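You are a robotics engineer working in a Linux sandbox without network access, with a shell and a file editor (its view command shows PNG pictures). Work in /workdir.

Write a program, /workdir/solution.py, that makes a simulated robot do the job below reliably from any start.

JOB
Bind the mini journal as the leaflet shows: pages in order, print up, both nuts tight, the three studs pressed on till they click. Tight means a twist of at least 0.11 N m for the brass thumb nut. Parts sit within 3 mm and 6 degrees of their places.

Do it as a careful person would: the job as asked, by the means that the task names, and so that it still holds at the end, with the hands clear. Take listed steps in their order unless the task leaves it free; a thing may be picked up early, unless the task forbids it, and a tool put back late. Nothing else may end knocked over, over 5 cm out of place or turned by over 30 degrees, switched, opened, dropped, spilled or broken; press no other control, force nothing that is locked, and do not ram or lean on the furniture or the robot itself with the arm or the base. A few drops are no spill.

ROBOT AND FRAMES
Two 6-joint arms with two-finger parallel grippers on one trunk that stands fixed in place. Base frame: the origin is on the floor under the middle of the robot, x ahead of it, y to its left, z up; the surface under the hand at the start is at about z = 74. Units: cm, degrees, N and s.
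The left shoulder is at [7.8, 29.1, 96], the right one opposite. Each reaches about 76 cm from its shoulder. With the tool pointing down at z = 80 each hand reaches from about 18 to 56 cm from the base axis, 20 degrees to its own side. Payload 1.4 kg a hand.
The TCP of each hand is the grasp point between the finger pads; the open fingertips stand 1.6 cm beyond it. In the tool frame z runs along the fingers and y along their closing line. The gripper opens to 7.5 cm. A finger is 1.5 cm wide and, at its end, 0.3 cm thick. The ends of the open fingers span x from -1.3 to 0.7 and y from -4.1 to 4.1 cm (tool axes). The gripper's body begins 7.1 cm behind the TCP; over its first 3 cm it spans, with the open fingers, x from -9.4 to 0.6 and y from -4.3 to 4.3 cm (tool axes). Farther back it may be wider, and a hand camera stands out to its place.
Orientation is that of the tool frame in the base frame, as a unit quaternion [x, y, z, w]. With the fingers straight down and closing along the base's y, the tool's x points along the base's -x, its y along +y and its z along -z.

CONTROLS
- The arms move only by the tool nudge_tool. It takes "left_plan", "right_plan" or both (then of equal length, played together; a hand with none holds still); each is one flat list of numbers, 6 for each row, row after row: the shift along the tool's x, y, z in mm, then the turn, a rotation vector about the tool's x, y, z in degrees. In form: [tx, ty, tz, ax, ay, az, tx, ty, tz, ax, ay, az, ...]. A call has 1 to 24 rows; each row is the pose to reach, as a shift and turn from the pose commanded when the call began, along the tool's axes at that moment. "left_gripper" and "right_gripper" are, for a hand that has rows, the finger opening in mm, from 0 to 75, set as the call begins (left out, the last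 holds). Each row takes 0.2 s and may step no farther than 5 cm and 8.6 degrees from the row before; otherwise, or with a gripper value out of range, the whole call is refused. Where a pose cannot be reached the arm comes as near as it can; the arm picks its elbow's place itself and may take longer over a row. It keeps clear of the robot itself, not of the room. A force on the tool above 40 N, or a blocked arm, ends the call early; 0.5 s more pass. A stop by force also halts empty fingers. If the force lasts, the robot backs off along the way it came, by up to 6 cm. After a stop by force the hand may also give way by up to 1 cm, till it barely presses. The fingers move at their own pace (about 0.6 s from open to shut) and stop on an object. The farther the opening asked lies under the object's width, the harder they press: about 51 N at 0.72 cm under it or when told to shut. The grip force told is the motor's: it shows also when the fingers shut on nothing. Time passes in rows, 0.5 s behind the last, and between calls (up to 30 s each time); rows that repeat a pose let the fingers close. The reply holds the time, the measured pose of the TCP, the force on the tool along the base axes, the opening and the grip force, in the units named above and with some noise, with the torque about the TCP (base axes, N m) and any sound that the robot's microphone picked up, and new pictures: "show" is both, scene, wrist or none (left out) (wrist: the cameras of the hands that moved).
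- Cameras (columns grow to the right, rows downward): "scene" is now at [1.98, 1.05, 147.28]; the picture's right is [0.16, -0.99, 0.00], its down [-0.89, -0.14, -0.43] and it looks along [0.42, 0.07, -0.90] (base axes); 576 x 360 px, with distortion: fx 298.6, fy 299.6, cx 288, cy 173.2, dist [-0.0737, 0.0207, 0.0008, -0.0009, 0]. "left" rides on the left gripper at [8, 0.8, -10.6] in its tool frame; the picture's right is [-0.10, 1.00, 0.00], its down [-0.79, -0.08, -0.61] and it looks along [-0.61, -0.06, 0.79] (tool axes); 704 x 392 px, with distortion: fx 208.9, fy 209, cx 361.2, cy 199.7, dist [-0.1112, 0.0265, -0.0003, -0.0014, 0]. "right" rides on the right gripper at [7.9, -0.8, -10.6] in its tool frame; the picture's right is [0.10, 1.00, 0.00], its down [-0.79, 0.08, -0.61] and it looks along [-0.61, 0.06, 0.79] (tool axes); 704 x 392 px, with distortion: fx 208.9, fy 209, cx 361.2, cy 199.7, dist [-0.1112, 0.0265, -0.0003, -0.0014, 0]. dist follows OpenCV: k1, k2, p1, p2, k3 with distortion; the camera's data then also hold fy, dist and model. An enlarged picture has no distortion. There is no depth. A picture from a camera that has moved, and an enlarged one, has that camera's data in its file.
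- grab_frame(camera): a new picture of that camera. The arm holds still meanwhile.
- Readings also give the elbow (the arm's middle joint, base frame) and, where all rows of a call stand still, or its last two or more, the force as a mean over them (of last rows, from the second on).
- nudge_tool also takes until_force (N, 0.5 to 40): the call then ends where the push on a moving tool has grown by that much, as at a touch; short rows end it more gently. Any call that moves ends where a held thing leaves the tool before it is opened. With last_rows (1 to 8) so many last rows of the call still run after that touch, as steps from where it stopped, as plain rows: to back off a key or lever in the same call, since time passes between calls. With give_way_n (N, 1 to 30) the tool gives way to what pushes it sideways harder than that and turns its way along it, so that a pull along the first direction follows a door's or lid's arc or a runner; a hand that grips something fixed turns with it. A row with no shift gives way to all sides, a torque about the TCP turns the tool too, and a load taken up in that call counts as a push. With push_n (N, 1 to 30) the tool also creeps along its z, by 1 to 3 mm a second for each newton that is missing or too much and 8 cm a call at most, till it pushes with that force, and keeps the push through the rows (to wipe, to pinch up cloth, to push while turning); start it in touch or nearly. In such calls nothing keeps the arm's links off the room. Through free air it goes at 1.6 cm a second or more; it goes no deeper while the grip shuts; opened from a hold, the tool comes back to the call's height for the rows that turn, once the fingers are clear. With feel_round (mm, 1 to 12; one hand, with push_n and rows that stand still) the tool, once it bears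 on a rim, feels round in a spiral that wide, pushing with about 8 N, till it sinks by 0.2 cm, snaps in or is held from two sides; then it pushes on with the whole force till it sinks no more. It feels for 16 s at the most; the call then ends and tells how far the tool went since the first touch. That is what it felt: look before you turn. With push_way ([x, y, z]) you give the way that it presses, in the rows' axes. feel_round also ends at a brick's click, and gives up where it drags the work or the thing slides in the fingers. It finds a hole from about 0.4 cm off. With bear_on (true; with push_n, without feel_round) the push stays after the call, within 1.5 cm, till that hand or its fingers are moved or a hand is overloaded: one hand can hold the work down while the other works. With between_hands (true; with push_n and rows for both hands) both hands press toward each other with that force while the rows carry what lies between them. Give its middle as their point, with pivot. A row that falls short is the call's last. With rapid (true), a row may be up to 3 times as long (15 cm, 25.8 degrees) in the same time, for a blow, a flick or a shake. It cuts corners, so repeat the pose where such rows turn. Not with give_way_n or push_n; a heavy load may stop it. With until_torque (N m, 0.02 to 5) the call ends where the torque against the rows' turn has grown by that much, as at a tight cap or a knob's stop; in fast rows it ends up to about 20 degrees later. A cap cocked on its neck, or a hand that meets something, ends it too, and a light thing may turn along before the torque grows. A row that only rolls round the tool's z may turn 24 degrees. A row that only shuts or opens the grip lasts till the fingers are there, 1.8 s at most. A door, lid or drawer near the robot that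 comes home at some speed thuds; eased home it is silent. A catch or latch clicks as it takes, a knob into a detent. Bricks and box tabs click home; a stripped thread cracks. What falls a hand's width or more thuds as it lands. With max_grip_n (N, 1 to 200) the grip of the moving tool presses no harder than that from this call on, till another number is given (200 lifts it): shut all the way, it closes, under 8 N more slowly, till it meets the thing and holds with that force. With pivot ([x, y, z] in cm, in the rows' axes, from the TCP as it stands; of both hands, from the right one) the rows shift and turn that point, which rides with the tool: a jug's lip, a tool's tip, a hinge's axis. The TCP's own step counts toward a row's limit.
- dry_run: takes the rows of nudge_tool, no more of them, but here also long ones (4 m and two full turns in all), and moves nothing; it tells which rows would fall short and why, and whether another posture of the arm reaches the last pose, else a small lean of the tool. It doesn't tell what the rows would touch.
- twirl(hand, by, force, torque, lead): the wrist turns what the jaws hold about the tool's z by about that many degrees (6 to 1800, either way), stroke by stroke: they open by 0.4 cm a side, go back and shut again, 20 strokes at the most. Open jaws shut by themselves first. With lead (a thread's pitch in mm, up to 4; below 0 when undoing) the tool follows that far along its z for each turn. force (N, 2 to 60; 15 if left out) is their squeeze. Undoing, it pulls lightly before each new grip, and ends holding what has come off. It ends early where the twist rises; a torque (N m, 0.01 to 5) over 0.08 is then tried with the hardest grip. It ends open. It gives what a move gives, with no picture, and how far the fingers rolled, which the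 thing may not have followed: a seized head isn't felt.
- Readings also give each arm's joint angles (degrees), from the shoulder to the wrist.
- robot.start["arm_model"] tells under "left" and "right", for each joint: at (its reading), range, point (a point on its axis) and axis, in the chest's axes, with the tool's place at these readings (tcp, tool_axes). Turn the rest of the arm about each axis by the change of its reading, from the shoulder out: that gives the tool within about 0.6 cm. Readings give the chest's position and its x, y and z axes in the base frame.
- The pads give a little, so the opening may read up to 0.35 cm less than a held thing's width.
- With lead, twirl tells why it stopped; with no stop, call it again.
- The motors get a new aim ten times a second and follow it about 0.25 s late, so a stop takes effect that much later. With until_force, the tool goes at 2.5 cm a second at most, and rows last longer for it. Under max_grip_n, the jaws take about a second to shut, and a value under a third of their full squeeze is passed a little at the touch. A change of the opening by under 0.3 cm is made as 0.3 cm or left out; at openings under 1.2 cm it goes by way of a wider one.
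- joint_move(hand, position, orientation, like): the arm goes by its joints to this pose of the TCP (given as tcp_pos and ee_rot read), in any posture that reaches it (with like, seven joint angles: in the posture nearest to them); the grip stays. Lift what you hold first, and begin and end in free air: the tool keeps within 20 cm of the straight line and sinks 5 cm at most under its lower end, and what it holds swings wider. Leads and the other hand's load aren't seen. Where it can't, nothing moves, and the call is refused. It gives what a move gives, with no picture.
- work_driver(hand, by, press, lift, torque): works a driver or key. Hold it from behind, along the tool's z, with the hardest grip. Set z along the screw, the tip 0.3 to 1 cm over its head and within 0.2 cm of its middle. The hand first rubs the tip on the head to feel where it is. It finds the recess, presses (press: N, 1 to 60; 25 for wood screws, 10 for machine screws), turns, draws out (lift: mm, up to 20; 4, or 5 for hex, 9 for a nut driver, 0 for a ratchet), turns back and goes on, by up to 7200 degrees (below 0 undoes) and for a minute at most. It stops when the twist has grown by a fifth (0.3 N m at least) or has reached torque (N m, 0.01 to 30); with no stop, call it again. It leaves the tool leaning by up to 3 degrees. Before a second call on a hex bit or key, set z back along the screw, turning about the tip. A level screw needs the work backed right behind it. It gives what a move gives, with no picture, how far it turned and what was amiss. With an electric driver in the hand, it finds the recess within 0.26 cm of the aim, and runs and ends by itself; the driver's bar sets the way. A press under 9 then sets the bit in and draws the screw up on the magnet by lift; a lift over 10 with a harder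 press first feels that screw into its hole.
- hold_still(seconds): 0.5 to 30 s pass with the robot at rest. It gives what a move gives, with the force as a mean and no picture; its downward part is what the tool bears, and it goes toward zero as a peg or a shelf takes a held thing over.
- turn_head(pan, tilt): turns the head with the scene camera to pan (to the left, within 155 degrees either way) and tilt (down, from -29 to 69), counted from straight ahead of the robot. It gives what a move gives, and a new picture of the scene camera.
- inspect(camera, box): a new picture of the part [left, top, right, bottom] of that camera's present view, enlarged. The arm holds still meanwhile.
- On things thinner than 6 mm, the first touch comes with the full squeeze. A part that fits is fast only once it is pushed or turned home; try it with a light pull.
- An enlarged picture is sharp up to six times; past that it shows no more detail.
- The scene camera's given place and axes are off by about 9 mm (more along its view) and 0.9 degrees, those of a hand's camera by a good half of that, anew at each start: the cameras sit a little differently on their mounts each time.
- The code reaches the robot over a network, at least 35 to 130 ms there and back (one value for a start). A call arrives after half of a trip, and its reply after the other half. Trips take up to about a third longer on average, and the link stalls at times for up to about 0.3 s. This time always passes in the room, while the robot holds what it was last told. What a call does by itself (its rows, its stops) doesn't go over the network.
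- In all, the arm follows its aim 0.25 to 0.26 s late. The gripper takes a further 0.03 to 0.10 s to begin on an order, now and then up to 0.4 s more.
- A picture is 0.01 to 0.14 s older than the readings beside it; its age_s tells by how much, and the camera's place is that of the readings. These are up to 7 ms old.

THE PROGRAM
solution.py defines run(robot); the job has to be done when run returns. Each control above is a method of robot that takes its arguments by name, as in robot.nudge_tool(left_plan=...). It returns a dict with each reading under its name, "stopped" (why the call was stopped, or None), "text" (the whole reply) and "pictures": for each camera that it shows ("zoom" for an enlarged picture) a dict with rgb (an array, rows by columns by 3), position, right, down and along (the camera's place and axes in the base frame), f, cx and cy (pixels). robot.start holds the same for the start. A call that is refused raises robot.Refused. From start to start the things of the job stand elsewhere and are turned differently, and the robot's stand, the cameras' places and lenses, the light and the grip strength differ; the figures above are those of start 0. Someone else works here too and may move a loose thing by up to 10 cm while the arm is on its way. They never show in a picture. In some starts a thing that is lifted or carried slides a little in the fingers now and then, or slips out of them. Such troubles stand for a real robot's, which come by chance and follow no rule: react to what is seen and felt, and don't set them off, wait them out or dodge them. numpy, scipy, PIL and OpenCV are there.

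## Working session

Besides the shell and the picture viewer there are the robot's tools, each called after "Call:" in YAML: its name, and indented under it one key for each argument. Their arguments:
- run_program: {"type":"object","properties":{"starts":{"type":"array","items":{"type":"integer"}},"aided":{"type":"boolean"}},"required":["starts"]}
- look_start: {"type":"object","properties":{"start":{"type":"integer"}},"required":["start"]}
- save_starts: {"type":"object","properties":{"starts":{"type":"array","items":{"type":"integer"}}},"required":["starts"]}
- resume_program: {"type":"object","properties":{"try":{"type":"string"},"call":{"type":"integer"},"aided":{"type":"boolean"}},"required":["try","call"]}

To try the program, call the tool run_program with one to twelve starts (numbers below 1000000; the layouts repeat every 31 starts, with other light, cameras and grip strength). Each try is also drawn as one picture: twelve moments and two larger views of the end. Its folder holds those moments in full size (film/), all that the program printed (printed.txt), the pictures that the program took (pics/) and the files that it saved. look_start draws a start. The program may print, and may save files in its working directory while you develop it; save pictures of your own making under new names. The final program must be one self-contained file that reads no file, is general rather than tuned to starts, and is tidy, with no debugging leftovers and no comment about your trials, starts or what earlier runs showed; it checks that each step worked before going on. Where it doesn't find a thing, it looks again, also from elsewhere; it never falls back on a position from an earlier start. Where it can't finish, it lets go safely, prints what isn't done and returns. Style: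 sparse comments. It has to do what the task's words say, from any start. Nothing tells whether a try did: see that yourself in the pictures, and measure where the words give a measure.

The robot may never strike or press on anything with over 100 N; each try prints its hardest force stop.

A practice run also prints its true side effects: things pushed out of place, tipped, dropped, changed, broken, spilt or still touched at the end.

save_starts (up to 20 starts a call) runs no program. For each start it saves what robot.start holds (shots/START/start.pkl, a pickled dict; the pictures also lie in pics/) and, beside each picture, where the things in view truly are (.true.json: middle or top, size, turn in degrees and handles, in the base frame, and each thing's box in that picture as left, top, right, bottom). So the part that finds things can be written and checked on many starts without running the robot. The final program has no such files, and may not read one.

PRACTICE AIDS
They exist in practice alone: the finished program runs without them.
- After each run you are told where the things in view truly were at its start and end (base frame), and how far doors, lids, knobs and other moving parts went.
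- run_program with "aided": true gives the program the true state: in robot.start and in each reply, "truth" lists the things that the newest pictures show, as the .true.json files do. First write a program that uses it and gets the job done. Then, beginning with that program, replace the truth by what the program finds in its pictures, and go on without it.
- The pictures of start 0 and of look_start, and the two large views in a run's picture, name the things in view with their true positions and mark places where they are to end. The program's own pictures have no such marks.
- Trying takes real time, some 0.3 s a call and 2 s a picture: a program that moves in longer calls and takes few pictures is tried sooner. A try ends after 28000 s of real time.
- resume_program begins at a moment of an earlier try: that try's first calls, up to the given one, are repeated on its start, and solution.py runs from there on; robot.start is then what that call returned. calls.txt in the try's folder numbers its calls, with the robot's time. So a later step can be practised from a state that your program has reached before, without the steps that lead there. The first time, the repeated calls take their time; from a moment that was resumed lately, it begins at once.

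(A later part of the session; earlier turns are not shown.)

```bash
cd /workdir && cat src/a_base.py src/b_view.py
```

```text
"""Binds the mini journal.

Lengths are in cm. The world frame is the cutting mat's: its origin lies under the middle of the
jig, x runs along the spine, y toward the spine. The mat's grid tells each camera where it is.
"""
import collections
import contextlib
import itertools

import cv2
import numpy as np
from scipy.spatial.transform import Rotation

TABLE_Z, MAT_Z, RAIL_Z, BOARD_Z, LEDGE_Z, POST_Z = 74.0, 74.9, 75.7, 78.14, 80.2, 81.1
MAT_HALF, JIG_HALF = np.array([15.0, 38.0]), np.array([7.0, 4.8])
GRID = 2.0
POST_X, POST_Y, PEG_Y = 3.6, 1.9, -1.0
TIP, REACH, PAD = 1.6, 1.76, 0.6
DOWN = np.diag([-1.0, 1.0, -1.0])
UP = np.array([0.0, 0.0, 1.0])


class Trouble(Exception):
    pass


def turn(vector):
    return Rotation.from_rotvec(np.radians(vector)).as_matrix()


def angles(matrix):
    return np.degrees(Rotation.from_matrix(matrix).as_rotvec())


def frame(position, rotation=np.eye(3)):
    T = np.eye(4)
    T[:3, :3], T[:3, 3] = rotation, position
    return T


def tool(position, lean=0.0, yaw=0.0):
    """Fingers down, leaning away from the camera's side by lean."""
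    return frame(position, turn([0, 0, yaw]) @ turn([0, -lean, 0]) @ DOWN)


def moved(T, step):
    """Shifts a pose by step[:3] and turns it about its own origin by step[3:], in outer axes."""
    return frame(T[:3, 3] + step[:3], turn(step[3:]) @ T[:3, :3])


def raised(T, by):
    return frame(T[:3, 3] + by * UP, T[:3, :3])


def gap(A, B):
    """The step that takes B to A."""
    return np.r_[A[:3, 3] - B[:3, 3], angles(A[:3, :3] @ B[:3, :3].T)]


def carry(T, points):
    return np.asarray(points, float) @ T[:3, :3].T + T[:3, 3]


def gauge(points, tolerance, about):
    """Rows that turn a step about a point into the shifts of other points, in tolerances."""
    rows = [np.c_[np.eye(3), np.radians(np.cross(np.eye(3), p - about)).T] for p in np.atleast_2d(points)]
    return np.vstack([r / np.asarray(tolerance)[:, None] for r in rows])


def best_step(misses, weight, off, sigma):
    """The step that best cancels misses(step), of which large ones count little, and off, in sigmas."""
    step = np.zeros(len(off))
    e = misses(step)
    E = np.array([misses(0.01 * nudge) - e for nudge in np.eye(len(off))]).T / 0.01
    for _ in range(20):
        W = E.T * weight ** 2 / (1 + (e + E @ step) ** 2)
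        step = -np.linalg.solve(W @ E + np.diag(sigma ** -2.0), W @ e + off / sigma ** 2)
    return step


def unit(v):
    return v / np.maximum(np.linalg.norm(v, axis=-1, keepdims=True), 1e-9)


def within(points, half):
    return (np.abs(np.asarray(points)[..., :2]) < half).all(-1)


def heading(v):
    return np.degrees(np.arctan2(v[1], v[0]))


def apart(a, b):
    return abs((a - b + 180) % 360 - 180)


def tilt(T):
    return np.degrees(np.arccos(np.clip(T[2, 2], -1, 1)))


inv = np.linalg.inv
norm = np.linalg.norm


class View:
    """A picture with its lens and its pose: told is as the robot gives it, T in the world."""

    def __init__(self, picture):
        self.rgb = picture["rgb"].astype(np.float32)
        self.f = np.array([picture["f"], picture.get("fy", picture["f"])])
        self.c = np.array([picture["cx"], picture["cy"]]) - 0.5
        self.dist = np.array(picture.get("dist", np.zeros(5)), float)
        axes = np.array([picture["right"], picture["down"], picture["along"]]).T
        self.told = frame(picture["position"], Rotation.from_matrix(axes).as_matrix())
        self.T = self.told
        self.size = np.array(self.rgb.shape[1::-1])
        self.grey, self.support = None, 0

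    def bend(self, xy):
        k1, k2, p1, p2 = self.dist[:4]
        x, y = xy[..., 0], xy[..., 1]
        r = x * x + y * y
        g = 1 + k1 * r + k2 * r * r
        return np.stack([x * g + 2 * p1 * x * y + p2 * (r + 2 * x * x),
                         y * g + p1 * (r + 2 * y * y) + 2 * p2 * x * y], -1)

    def project(self, points, T=None):
        T = self.T if T is None else T
        local = (np.asarray(points, float) - T[:3, 3]) @ T[:3, :3]
        xy = np.clip(local[..., :2] / np.maximum(local[..., 2:], 1e-2), -20, 20)
        return (self.bend(xy) if self.dist.any() else xy) * self.f + self.c

    def ray(self, pixels, T=None):
        T = self.T if T is None else T
        xy = bent = (np.asarray(pixels, float) - self.c) / self.f
        for _ in range(25 if self.dist.any() else 0):
            xy = xy + 0.8 * (bent - self.bend(xy))
        return np.concatenate([xy, np.ones_like(xy[..., :1])], -1) @ T[:3, :3].T

    def on_level(self, pixels, z, T=None):
        T = self.T if T is None else T
        d = self.ray(pixels, T)
        return T[:3, 3] + d * (z - T[2, 3]) / np.minimum(d[..., 2:], -1e-3)

    def inside(self, pixels, margin=3):
        return ((pixels > margin) & (pixels < self.size - 1 - margin)).all(-1)

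    def sample(self, pixels, image=None):
        image = self.rgb if image is None else image
        uv = np.clip(pixels, -9, 9999).astype(np.float32).reshape(len(pixels), -1, 2)
        out = cv2.remap(image, uv[..., 0], uv[..., 1], cv2.INTER_LINEAR)
        return out.reshape(pixels.shape[:-1] + image.shape[2:])

    def plan(self, z, xs, ys):
        """The level z seen from above: rows along xs, columns along ys."""
        X, Y = np.meshgrid(xs, ys, indexing="ij")
        return self.sample(self.project(np.stack([X, Y, np.full_like(X, z)], -1)))


def grid_pieces():
    middles = [(x, y, MAT_Z, 0) for x in range(-14, 15, 2) for y in range(-35, 36, 2)]
    middles += [(x, y, MAT_Z, 1) for y in range(-36, 37, 2) for x in range(-13, 14, 2)]
    middles = np.array(middles)
    return middles[:, :3], middles[:, 3].astype(int)


GRID_MIDDLES, GRID_AXES = grid_pieces()


def grid_marks(view, span):
    """Finds pieces of grid line within span of where they are expected.

    Gives their pixels, the world axis across each, their contrast and pixels per cm across them.
    """
    uv = view.project(GRID_MIDDLES)
    across, along = np.eye(3)[GRID_AXES], np.eye(3)[1 - GRID_AXES]
    way = unit(view.project(GRID_MIDDLES + 0.1 * along) - uv)
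    side = 10 * (view.project(GRID_MIDDLES + 0.1 * across) - uv)
    scale = np.abs(way[:, 0] * side[:, 1] - way[:, 1] * side[:, 0])
    depth = unit(GRID_MIDDLES - view.T[:3, 3]) @ view.T[:3, 2]
    keep = view.inside(uv) & (depth > 0.5) & (scale > 4.5)
    if keep.sum() < 8:
        raise Trouble("the mat is out of view")
    middles, axes, across, along, scale = (a[keep] for a in (GRID_MIDDLES, GRID_AXES, across, along, scale))
    blur = np.maximum(0.9 / scale, 0.035)
    count = 61 if span > 0.6 else 31
    t = np.linspace(-1, 1, count) * (span + 2.5 * blur)[:, None]
    s = np.linspace(-0.85, 0.85, 18)
    patch = view.sample(view.project(middles[:, None, None] + t[:, :, None, None] * across[:, None, None]
                                     + s[None, None, :, None] * along[:, None, None]))
    light = np.log(patch.mean(-1) + 3)
    tint = np.log(patch.mean(2) + 3)
    tint -= tint.mean(-1, keepdims=True)
    level = light.mean((1, 2))
    plain = np.ptp(cv2.blur(light.reshape(-1, 18), (3, 1)).reshape(light.shape), axis=(1, 2)) < 0.65
    plain &= level > np.log(0.55 * (np.median(view.rgb[::8, ::8]) if view.grey is None else view.grey.mean()))
    u = (t[:, :, None] - t[:, None, :]) / blur[:, None, None]
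    bell = np.exp(-u * u / 2)
    bell /= bell.sum(2, keepdims=True)
    hat = bell * ((bell * u * u).sum(2, keepdims=True) - u * u)
    ridge = (hat * light.mean(2)[:, None, :]).sum(2)
    ridge[np.abs(t) > span] = -1
    rows, i = np.arange(len(t)), np.clip(ridge.argmax(1), 1, count - 2)
    before, peak, after = ridge[rows, i - 1], ridge[rows, i], ridge[rows, i + 1]
    good = plain & (before > -1) & (after > -1) & (peak > 0.006)
    if good.sum() < 8:
        raise Trouble("the mat's grid doesn't show")
    good &= np.abs(tint - np.median(tint[good].mean(1), 0)).max((1, 2)) < 0.08
    good &= np.abs(level - np.median(level[good] if good.any() else level)) < 0.5
    if good.sum() < 8:
        raise Trouble("the mat's grid doesn't show")
    view.grey = np.median(patch[good].mean((1, 2)), 0)
    offset = t[rows, i] + 0.5 * (before - after) / np.minimum(before - 2 * peak + after, -1e-9) * (t[:, 1] - t[:, 0])
    pixels = view.project(middles + offset[:, None] * across)
    return pixels[good], axes[good], peak[good], scale[good]


def grid_misses(view, marks, T):
    spot = view.on_level(marks[0], MAT_Z, T)[np.arange(len(marks[1])), marks[1]]
    return spot - GRID * np.round(spot / GRID), spot


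def grid_fit(view, marks, T, prior, sigma, noise, use=None):
    _, axes, contrast, scale = marks
    miss, spot = grid_misses(view, marks, T)
    use = np.ones(len(axes), bool) if use is None else use
    lines, rays, rows = (spot - miss)[use], view.ray(marks[0][use], np.eye(4)), np.arange(use.sum())
    weight = (np.sqrt(np.minimum(contrast / 0.04, 1)) / np.maximum(noise, np.maximum(0.3 / scale, 0.009)))[use]

    def misses(step):
        C = moved(T, step)
        d = rays @ C[:3, :3].T
        return weight * ((C[:3, 3] + d * (MAT_Z - C[2, 3]) / np.minimum(d[:, 2:], -1e-3))[rows, axes[use]] - lines)

    for _ in range(2):
        T = moved(T, best_step(misses, 1.0, gap(T, prior), sigma))
    return T


def grid_lock(view, marks, seed, sigma):
    """Locks onto the grid in a patch about seed and grows the patch."""
    spots = view.on_level(marks[0], MAT_Z)
    reach = norm(spots - seed, axis=1)
    miss, _ = grid_misses(view, marks, view.T)
    shift = np.zeros(6)
    for axis in (0, 1):
        weight = np.minimum(marks[2], 0.04) * np.exp(-(reach / 4) ** 2) * (marks[1] == axis)
        shift[axis] = -np.angle((weight * np.exp(2j * np.pi * miss / GRID)).sum()) * GRID / (2 * np.pi)
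    T = start = moved(view.T, shift)
    for radius in (4.5, 7, 10, 15, 25, 99):
        T = grid_fit(view, marks, T, start, sigma, 0.1, reach < radius)
    return T, (np.abs(grid_misses(view, marks, T)[0]) < 0.15).sum()


def bold_line_votes(view, marks, axis):
    """Every fifth line is bolder: the evidence for each of the five ways the lock may lie."""
    miss, spot = grid_misses(view, marks, view.T)
    use = (np.abs(miss) < 0.03 + 0.6 / marks[3]) & (marks[1] == axis)
    index, strength = np.round(spot[use] / GRID).astype(int), np.log(marks[2][use])
    places = view.on_level(marks[0][use], MAT_Z)
    beside = (norm(places[:, None] - places[None], axis=2) < 4.7) & (index[:, None] != index[None])
    excess = np.array([s - np.median(strength[b]) if b.sum() > 1 else np.nan for s, b in zip(strength, beside)])
    votes = np.zeros(5)
    for line in np.unique(index):
        values = excess[(index == line) & ~np.isnan(excess)]
        if len(values):
            votes[line % 5] += min(len(values), 5) * (np.clip(np.median(values), 0, 0.8) - 0.35)
    return votes


def bold_line_shift(view, marks, expected, doubt):
    off, shift = (expected - view.on_level(view.size / 2, MAT_Z))[:2], np.zeros(6)
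    for axis in (0, 1):
        votes = bold_line_votes(view, marks, axis)
        shift[axis] = GRID * max(range(-2, 3), key=lambda k: votes[-k % 5]
                                 - 1.5 * np.log1p(((k * GRID - off[axis]) / (doubt + 0.5)) ** 2))
    return shift


def grid_guess(view, sigma):
    """The best of a few locks that start where the grid shows richest."""
    marks = grid_marks(view, 1.0)
    spots = view.on_level(marks[0], MAT_Z)
    near = np.exp(-(norm(spots[:, None] - spots[None], axis=2) / 4) ** 2) * np.minimum(marks[2], 0.04)
    rich = np.minimum(near @ (marks[1] == 0), near @ (marks[1] == 1))
    best, most = view.T, 0
    for _ in range(4):
        seed = spots[rich.argmax()]
        rich[norm(spots - seed, axis=1) < 5] = 0
        T, count = grid_lock(view, marks, seed, sigma)
        if count > most:
            best, most = T, count
        if most > 0.8 * len(spots):
            break
    return best


def locate(view, doubt=0.5, tilt=2.0):
    """Sets view.T from the mat's grid; it is off by about doubt (cm) and tilt (degrees) before."""
    prior, sigma = view.T, np.r_[[doubt] * 3, [tilt] * 3]
    expected = view.on_level(view.size / 2, MAT_Z)
    found = []
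    for search in (False, True):
        view.T = prior
        try:
            if search:
                view.T = grid_guess(view, sigma + [0.5, 0.5, 0.5, 0, 0, 0])
            for span, noise in ((0.45, 0.1), (0.25, 0.03)):
                marks = grid_marks(view, span)
                view.T = grid_fit(view, marks, view.T, view.T if search else prior, sigma, noise)
            view.T = moved(view.T, bold_line_shift(view, marks, expected, doubt))
            marks = grid_marks(view, 0.16)
        except Trouble:
            continue
        view.T = grid_fit(view, marks, view.T, view.T, sigma, 0.0)
        good = np.abs(grid_misses(view, marks, view.T)[0]) < 0.015 + 0.4 / marks[3]
        support = min((good & (marks[1] == axis)).sum() for axis in (0, 1))
        strain = norm(gap(view.T, prior) / sigma)
        if support >= 5 and good.mean() > 0.7 and strain < 9:
            found.append((good.sum() - strain ** 2, support, view.T))
            if doubt < 1 and support >= 12 and good.mean() > 0.9 and strain < 2:
                break
    if not found:
        view.T = prior
        raise Trouble("the mat's grid doesn't fit the picture")
    _, view.support, view.T = max(found, key=lambda f: f[0])
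    return view
```

```bash
cd /workdir && cat src/c_hand.py src/c_search.py
```

```text
JOINTS = [0, 1, 3, 4, 5, 6]
JOINT_SCATTER = np.array([0.14, 0.18, 0.18, 0.2, 0.18, 0.18])
LAGS = np.array([[-0.26, -1.15, -0.5, -0.38, -0.47, -0.4], [0.26, 0.85, 0.35, 0.38, 0.45, 0.4]])
LAG_SPREAD = np.array([0.2, 0.8, 0.6, 0.4, 0.35, 0.35])
JOINT_SETS = [np.array(s, bool) for s in itertools.product((0, 1), repeat=6) if any(s)]
STIFFNESS = np.array([1.4, 1.4, 1.4, 0.17, 0.17, 0.17])
TRUNK_FRONT, TRUNK_TOP = 17.5, 89.0
BODY = np.array([*itertools.product((-9.4, -6, -3, 0.6), np.linspace(-4.5, 4.5, 7), (-7.1, -8.1, -9.1, -10.1)),
                 *[(-PAD - rise, y, REACH - rise) for rise in range(3, 9) for y in (-3, -1, 1, 3)]])
ERROR_SIZES = np.array([2.0] * 6 + [1.0] * 3 + [0.5] * 3 + [0.6] * 3 + [1.0] * 3)


class Hand:
    """One arm. It learns its joints' friction from the readings and its true pose from the pictures."""

    def __init__(self, robot, side):
        self.robot, self.side, self.sign = robot, side, 1 if side == "left" else -1
        model = robot.start["arm_model"][side]
        chest = frame(robot.start["chest position"], np.array(robot.start["chest axes"]).T)
        self.zero = np.array(model["at"])[JOINTS]
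        self.limits = np.array(model["range"])[JOINTS].T
        self.points = carry(chest, np.array(model["point"])[JOINTS])
        self.axes = unit(np.array(model["axis"])[JOINTS] @ chest[:3, :3].T)
        self.home = frame(carry(chest, model["tcp"]),
                          Rotation.from_matrix(chest[:3, :3] @ np.array(model["tool_axes"]).T).as_matrix())
        self.lens = View(robot.start["pictures"][side])
        self.told_mount = inv(self.home) @ self.lens.told
        self.mount = self.told_mount.copy()
        self.world = np.eye(4)
        self.lag, self.snaps = LAGS.copy(), 0
        self.forget()
        self.hear(robot.start)
        self.aim, self.synced = self.told, False

    def forget(self):
        self.normal, self.evidence = np.diag(ERROR_SIZES ** -2), np.zeros(len(ERROR_SIZES))
        self.error, self.rest = np.zeros(len(ERROR_SIZES)), np.zeros(6)
        self.seen_at = self.learnt_at = self.grey = None

    def hear(self, reply):
        self.reply = reply
        self.q = np.array(reply[self.side + "_joint angles"])[JOINTS]
        self.told = frame(reply[self.side + "_tcp_pos"], self.chain(self.q)[0][:3, :3])
        self.width = reply[self.side + "_grip_width"]
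        self.snaps += any(sound in str(reply.get("heard")) for sound in ("snap", "click"))
        return reply

    def chain(self, q):
        """The tool's pose, its Jacobian (cm and degrees per degree) and the joints' places."""
        R, t, axes, points = np.eye(3), np.zeros(3), [], []
        turns = Rotation.from_rotvec(self.axes * np.radians(q - self.zero)[:, None]).as_matrix()
        for axis, point, Q in zip(self.axes, self.points, turns):
            axes.append(R @ axis)
            points.append(R @ point + t)
            t, R = R @ (point - Q @ point) + t, R @ Q
        T, axes, points = frame(t, R) @ self.home, np.array(axes), np.array(points)
        return T, np.vstack([np.radians(np.cross(axes, T[:3, 3] - points)).T, axes.T]), points

    def error_terms(self, q):
        T, J, points = self.chain(q)
        out = unit((T[:3, 3] - points[0]) * [1, 1, 0])
        sag = J[:, 1:4] * ((T[:3, 3] - points[1:4]) @ out) / 40
        swing = np.vstack([np.radians(np.cross(np.eye(3), T[:3, 3] - points[1])).T, np.eye(3)])
        return T, J, np.hstack([J, np.eye(6)[:, :3], swing, np.vstack([np.zeros((3, 3)), T[:3, :3]]), sag])

    def true_at(self, q, told=None):
        """The true pose in the world at these joint readings, and the Jacobian in the world's axes."""
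        T, J, terms = self.error_terms(q)
        error = terms @ self.error
        if self.seen_at is not None:
            error = error + self.rest * np.exp(-(norm(T[:3, 3] - self.seen_at[:3, 3]) / 20) ** 2)
        return self.world @ moved(T if told is None else told, error), np.kron(np.eye(2), self.world[:3, :3]) @ J

    @property
    def pose(self):
        return self.true_at(self.q, self.told)[0]

    @property
    def shoulder(self):
        return carry(self.world, self.points[0])

    @property
    def body(self):
        """Points on the gripper's body and camera, in the tool's frame."""
        return np.vstack([BODY, self.mount[:3, 3] + list(itertools.product((-1.2, 1.2), repeat=3))])

    def trunk_lift(self, T, slope=3):
        """How far a pose has to be raised to stay clear of the robot's trunk."""
        x, _, z = carry(inv(self.world) @ T, self.body).T
        return max((TRUNK_TOP - slope * np.maximum(x - TRUNK_FRONT, 0) - z).max(), 0)

    def bearing(self, point):
        return heading(np.asarray(point)[:2] - self.shoulder[:2])

    def nearest(self, goal, q=None, margin=1.0, bend=5.0):
        """The joint readings that come nearest to a true pose, and by how much they miss it."""
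        low, high = self.limits[0] + margin, self.limits[1] - margin
        low[2] = bend
        if q is None:
            swing = heading(carry(inv(self.world), goal[:3, 3]) - self.points[0])
            roll = (heading((inv(self.world) @ goal)[:2, 1]) - 90 - swing + 180) % 360 - 180
            q = np.clip([swing * self.axes[0, 2], 50, 60, 60, 90, roll * self.axes[5, 2]], low, high)
        weight = np.array([1, 1, 1, 0.35, 0.35, 0.35])
        for _ in range(30):
            T, J = self.true_at(q)
            miss, J = weight * gap(goal, T), weight[:, None] * J
            if norm(miss) < 0.004:
                break
            J = J * ~np.where(J.T @ miss < 0, q <= low, q >= high)
            step = np.linalg.solve(J.T @ J + 2e-5 * np.eye(6), J.T @ miss)
            q, before = np.clip(q + step * min(1, 25 / max(np.abs(step).max(), 1e-9)), low, high), q
            if np.abs(q - before).max() < 0.005:
                break
        return q, norm(miss)

    def elbow(self, goal, margin=4.0):
        """How far the elbow is bent at a pose, 0 where it is out of reach."""
        if norm(goal[:2, 3] - self.shoulder[:2]) > 73 or self.sign * (self.shoulder[1] - goal[1, 3]) > 47:
            return 0
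        if self.trunk_lift(goal, 99) or norm(carry(goal, self.body)[:, :2] - self.shoulder[:2], axis=1).min() < 9:
            return 0
        q, miss = self.nearest(goal, margin=margin)
        return q[2] if miss < 0.02 and q[2] < 150 else 0

    def send(self, aims, opening=None, **options):
        if opening is not None:
            options[self.side + "_gripper"] = float(np.clip(10 * opening, 0, 75))
        rows = [self.aim]
        for T in aims:
            start, step = rows[-1], gap(T, rows[-1])
            count = int(max(norm(step[:3]) / 4.8, norm(step[3:]) / 8.3)) + 1
            rows += [moved(start, step * k / count) for k in range(1, count + 1)]
        for first in range(1, len(rows), 24):
            steps = [inv(self.aim) @ T for T in rows[first:first + 24]]
            plan = [float(v) for S in steps for v in (*10 * S[:3, 3], *angles(S[:3, :3]))]
            reply = self.hear(self.robot.nudge_tool(**{self.side + "_plan": plan}, **options))
            self.aim = self.aim @ steps[-1]
            if reply["stopped"] or "out of reach" in reply["text"]:
                self.aim, self.synced = self.told, False
                break
        return reply

    def follow(self, path, learn=True, **options):
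        """Leads the joints along path, each ahead of it by its friction's dead band.

        The give-way mode tracks most closely. The last row puts each joint in the middle of its
        band, where it doesn't creep.
        """
        aims, way, since, start = [], np.zeros(6), self.q, self.q
        for q in path:
            going = np.abs(q - since) > 0.04
            way, since = np.where(going, np.sign(q - since), way), np.where(going, q, since)
            aims.append(self.chain(q + self.lag.mean(0) + way * np.ptp(self.lag, axis=0) / 2)[0])
        self.send(aims + [aims[-1], self.chain(q + self.lag.mean(0))[0]], give_way_n=30, **options)
        if self.reply["stopped"] or "out of reach" in self.reply["text"]:
            raise Trouble(f"the {self.side} hand was stopped: {self.reply['stopped'] or 'out of reach'}")
        for j in np.nonzero((np.abs(q - start) > 0.1) & (way == np.sign(q - start)) & self.synced & learn)[0]:
            change = 0.25 * np.clip(q[j] - self.q[j], -0.5, 0.5)
            if abs(self.q[j] - start[j]) < 0.05:
                change = way[j] * max(abs(change), 0.08)
            self.lag[int(way[j] > 0), j] += change
        self.lag = np.clip(self.lag, LAGS - LAG_SPREAD, LAGS + LAG_SPREAD)

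    def line(self, q, goal, pace, slack=0.1):
        at = self.true_at(q)[0]
        step, path = gap(goal, at), []
        count = int(np.ceil(max(norm(step[:3]) / pace, norm(step[3:]) / 7.6, 1e-6)))
        for share in np.arange(1, count + 1) / count:
            q, miss = self.nearest(moved(at, share * step), q)
            if miss > slack:
                raise Trouble(f"the {self.side} hand can't get there")
            path.append(q)
        return path

    def arrive(self, path, **options):
        before = path[-2] if len(path) > 1 else self.q
        self.follow(path[:-1] + [0.35 * before + 0.65 * path[-1], path[-1]], **{"learn": len(path) < 7, **options})

    def go(self, *goals, pace=2.5, slack=0.1, **options):
        """Moves through the goals in straight lines, at most pace cm a row."""
        path = [self.q]
        for goal in goals:
            path += self.line(path[-1], goal, pace, slack)
        self.arrive(path[1:], **options)

    def travel(self, goal, lift, **options):
        """Rises, crosses by the joints and comes down to goal; lift tells how far a pose has to be raised."""
        path = self.line(self.q, raised(self.pose, lift(self.pose)), 1.5, 9)
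        over = self.nearest(raised(goal, lift(goal)))[0]
        count = int(np.max(np.abs(over - path[-1]) / [3.5, 4, 6, 6, 6, 6])) + 2
        for q in np.linspace(path[-1], over, count)[1:]:
            T = self.true_at(q)[0]
            path.append(self.nearest(raised(T, lift(T)), q)[0])
        self.arrive(path + self.line(path[-1], goal, 2.0, 9), **options)

    def dip_way(self):
        """The step of the tool for each cm that the shoulder alone lowers it, and the shoulder's turn."""
        column = self.true_at(self.q)[1][:, 1]
        return column / -column[2], np.eye(6)[1] / -column[2]

    def dip(self, by):
        """Lowers the tool by the shoulder alone, so that the other joints stay stuck where they are."""
        self.follow([self.q + self.dip_way()[1] * d for d in np.linspace(0, by, int(abs(by) / 0.25) + 2)[1:]], False)

    def lower(self, by):
        """Dips till the tool has sunk by that much, or is held up by a few newtons."""
        goal, behind = self.pose[2, 3] - by, 0
        for _ in range(3):
            aim = goal - min(0.7 * behind, 0.4)
            self.dip(self.pose[2, 3] - aim)
            behind = self.pose[2, 3] - aim
            if self.pose[2, 3] < goal + 0.12:
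                break

    def bear(self, q, point, forces):
        """Presses straight down at point with these forces in turn, by winding the joints' springs from q."""
        T, J = self.true_at(q)
        give = (np.degrees(J[:3].T @ -UP) + J[3:].T @ np.cross(point - T[:3, 3], -UP)) / 100 / STIFFNESS
        return self.send([self.chain(q + self.lag.mean(0) + give * force)[0] for force in forces], give_way_n=30)

    def settle(self, goal, measure, tries=12):
        """Corrects, with as few joints as will do, till measure @ (what is left of the way) is under 1."""
        for _ in range(tries):
            T, J = self.true_at(self.q, self.told)
            miss, J = measure @ gap(goal, T), measure @ J
            if norm(miss) < 1:
                return True
            best, least = None, np.inf
            for use in JOINT_SETS:
                step = np.zeros(6)
                step[use] = np.linalg.solve(J[:, use].T @ J[:, use] + 0.05 * np.eye(use.sum()), J[:, use].T @ miss)
                cost = norm(miss - J @ step) ** 2 + 0.5 * norm(J[:, use] * JOINT_SCATTER[use]) ** 2
                if cost < least:
                    best, least = step, cost
            self.follow([self.q + best])
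        return False

    def sync(self, goal=None):
        """A joint move in free air to a pose as read, after which the commanded pose is known exactly."""
        goal = self.told if goal is None else goal
        try:
            self.hear(self.robot.joint_move(hand=self.side, position=goal[:3, 3].tolist(),
                                            orientation=Rotation.from_matrix(goal[:3, :3]).as_quat().tolist(),
                                            like=np.insert(self.q, 2, 0).tolist()))
        except self.robot.Refused:
            return False
        self.aim, self.synced = goal, True
        return True

    def grip(self, opening, force=None):
        self.send([self.aim], opening=opening, **({"max_grip_n": force} if force else {}))
        return self.width

    def picture(self, points, width):
        """An enlarged picture around points, at least width pixels of the camera's view wide."""
        uv = np.clip(self.lens.project(np.atleast_2d(points), self.pose @ self.mount), 0, self.lens.size)
        shape = self.lens.size / self.lens.size[0]
        half = shape * min(max(width, 1.15 * (np.ptp(uv, axis=0) / shape).max()), 520) / 2
        middle = np.clip((uv.min(0) + uv.max(0)) / 2, half, self.lens.size - half)
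        box = [int(round(v)) for v in (*(middle - half), *(middle + half))]
        view = View(self.robot.inspect(camera=self.side, box=box)["pictures"]["zoom"])
        self.told = frame(self.told[:3, 3], (view.told @ inv(self.told_mount))[:3, :3])
        view.T, view.grey = self.pose @ self.mount, self.grey
        return view

    def look(self, points, width=380):
        """A picture whose pose, and with it the hand's, is taken from the mat's grid."""
        view = self.picture(points, width)
        away = 99 if self.seen_at is None else norm(gap(self.told, self.seen_at) * [1, 1, 1, 0.3, 0.3, 0.3])
        try:
            locate(view, *((0.3, 1.0) if away < 6 else (0.6, 2.0) if away < 99 else (1.6, 4.0)))
        except Trouble:
            if self.seen_at is None:
                raise
            view.grey, view.support = self.grey, 0
            return view
        self.grey = view.grey
        error = gap(inv(self.world) @ view.T @ inv(self.mount), self.told)
        terms = self.error_terms(self.q)[2]
        if self.learnt_at is None or norm(gap(self.told, self.learnt_at) * [1, 1, 1, 0.3, 0.3, 0.3]) > 3:
            weighted = terms.T / np.array([0.12] * 3 + [0.17] * 3) ** 2
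            self.normal, self.evidence = self.normal + weighted @ terms, self.evidence + weighted @ error
            self.error, self.learnt_at = np.linalg.solve(self.normal, self.evidence), self.told
        self.rest, self.seen_at = error - terms @ self.error, self.told
        return view

    def fingertips(self, views):
        """Finds the camera's true place on the gripper from the open fingertips, dark in all the views."""
        view, half = views[0], self.width / 2 + 0.1
        light = cv2.GaussianBlur(np.max([v.rgb.max(2) for v in views], 0), (0, 0), 1.2)
        rays = []
        for sign in (-1, 1):
            tip, root = view.project([[0.6, sign * half, TIP], [-0.3, sign * (half + 0.2), -1.5]], self.told_mount)
            way = unit(root - tip)
            s, t = np.arange(-110.0, 130), np.arange(-90.0, 91)
            pixels = tip + s[:, None, None] * way + t[None, :, None] * np.array([way[1], -way[0]])
            patch = np.where(view.inside(pixels, 0), view.sample(pixels, light), np.nan)
            dark, bright = np.nanpercentile(patch[-40:], 25), np.nanpercentile(patch[:90], 50)
            mask = (patch < dark + 0.5 * min(bright - dark, dark + 30)).astype(np.uint8)
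            mask = cv2.morphologyEx(mask, cv2.MORPH_OPEN, np.ones((3, 3), np.uint8))
            labels = cv2.connectedComponents(mask)[1]
            rows, columns = np.nonzero(labels == np.bincount(labels.ravel(), minlength=2)[1:].argmax() + 1)
            if bright < 1.4 * dark or len(rows) < 1500 or (rows < rows.min() + 12).sum() > 330:
                raise Trouble("a fingertip doesn't show")
            apex = pixels[rows.min(), 0] + columns[rows < rows.min() + 4].mean() * np.array([way[1], -way[0]])
            rays.append(view.ray(apex, self.told_mount))
        both = np.c_[-rays[0], rays[1]]
        depth = np.linalg.lstsq(both, [0, 2 * half, 0], rcond=None)[0]
        place = np.array([0.6, 0, TIP]) - (rays[0] * depth[0] + rays[1] * depth[1]) / 2
        if norm(both @ depth - [0, 2 * half, 0]) > 0.25 or norm(place - self.told_mount[:3, 3]) > 3:
            raise Trouble("the fingertips don't fit the camera")
        self.mount = frame(place, self.told_mount[:3, :3])


BENCH = np.array([[-20.0, -46.0], [22.0, 46.0]])


def lattice(low, high, step):
    xs, ys = (np.arange(a, b + step / 2, step) for a, b in zip(low, high))
    return xs, ys, np.stack(np.meshgrid(xs, ys, indexing="ij"), -1)


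def find_mat(view):
    """The world frame in the base frame: a grey mat on a lighter table, the dark jig and its light board in the middle."""
    spots = lattice(-MAT_HALF - 3, MAT_HALF + 3, 0.5)[2]
    mat = within(spots, MAT_HALF - 0.5) & ~within(spots, JIG_HALF + [3, 1])
    regions = [~within(spots, MAT_HALF + 1), mat, mat & within(spots, [15, 9]),
               within(spots, JIG_HALF) & ~within(spots, [9, 3.6]), within(spots, [5, 2.5])]
    xs, ys, _ = lattice([5, -75], [90, 75], 0.5)
    best, world = 0.01, None
    for yaw in range(-12, 13, 2):
        R = frame([0, 0, 0], turn([0, 0, yaw]))
        view.T = inv(R) @ view.told
        plan = view.plan(MAT_Z + 1, xs, ys) + 1
        light, tinted = plan.mean(-1), plan.min(-1) < 0.7 * plan.max(-1)
        for grey in np.geomspace(50, 160, 8):
            same = (np.abs(np.log(light / grey)) < 0.22) & ~tinted
            kinds = [light > 1.25 * grey, same, same, light < 0.8 * grey, light > 1.15 * grey]
            score = np.prod([0.05 + cv2.matchTemplate(kind.astype(np.float32), (region / region.sum()).astype(np.float32), cv2.TM_CCORR)
                             for kind, region in zip(kinds, regions)], axis=0)
            i, j = np.unravel_index(score.argmax(), score.shape)
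            if score[i, j] > best:
                best, world = score[i, j], R @ frame([xs[i] - spots[0, 0, 0], ys[j] - spots[0, 0, 1], 0])
    if world is None:
        raise Trouble("the mat doesn't show")
    return world
```

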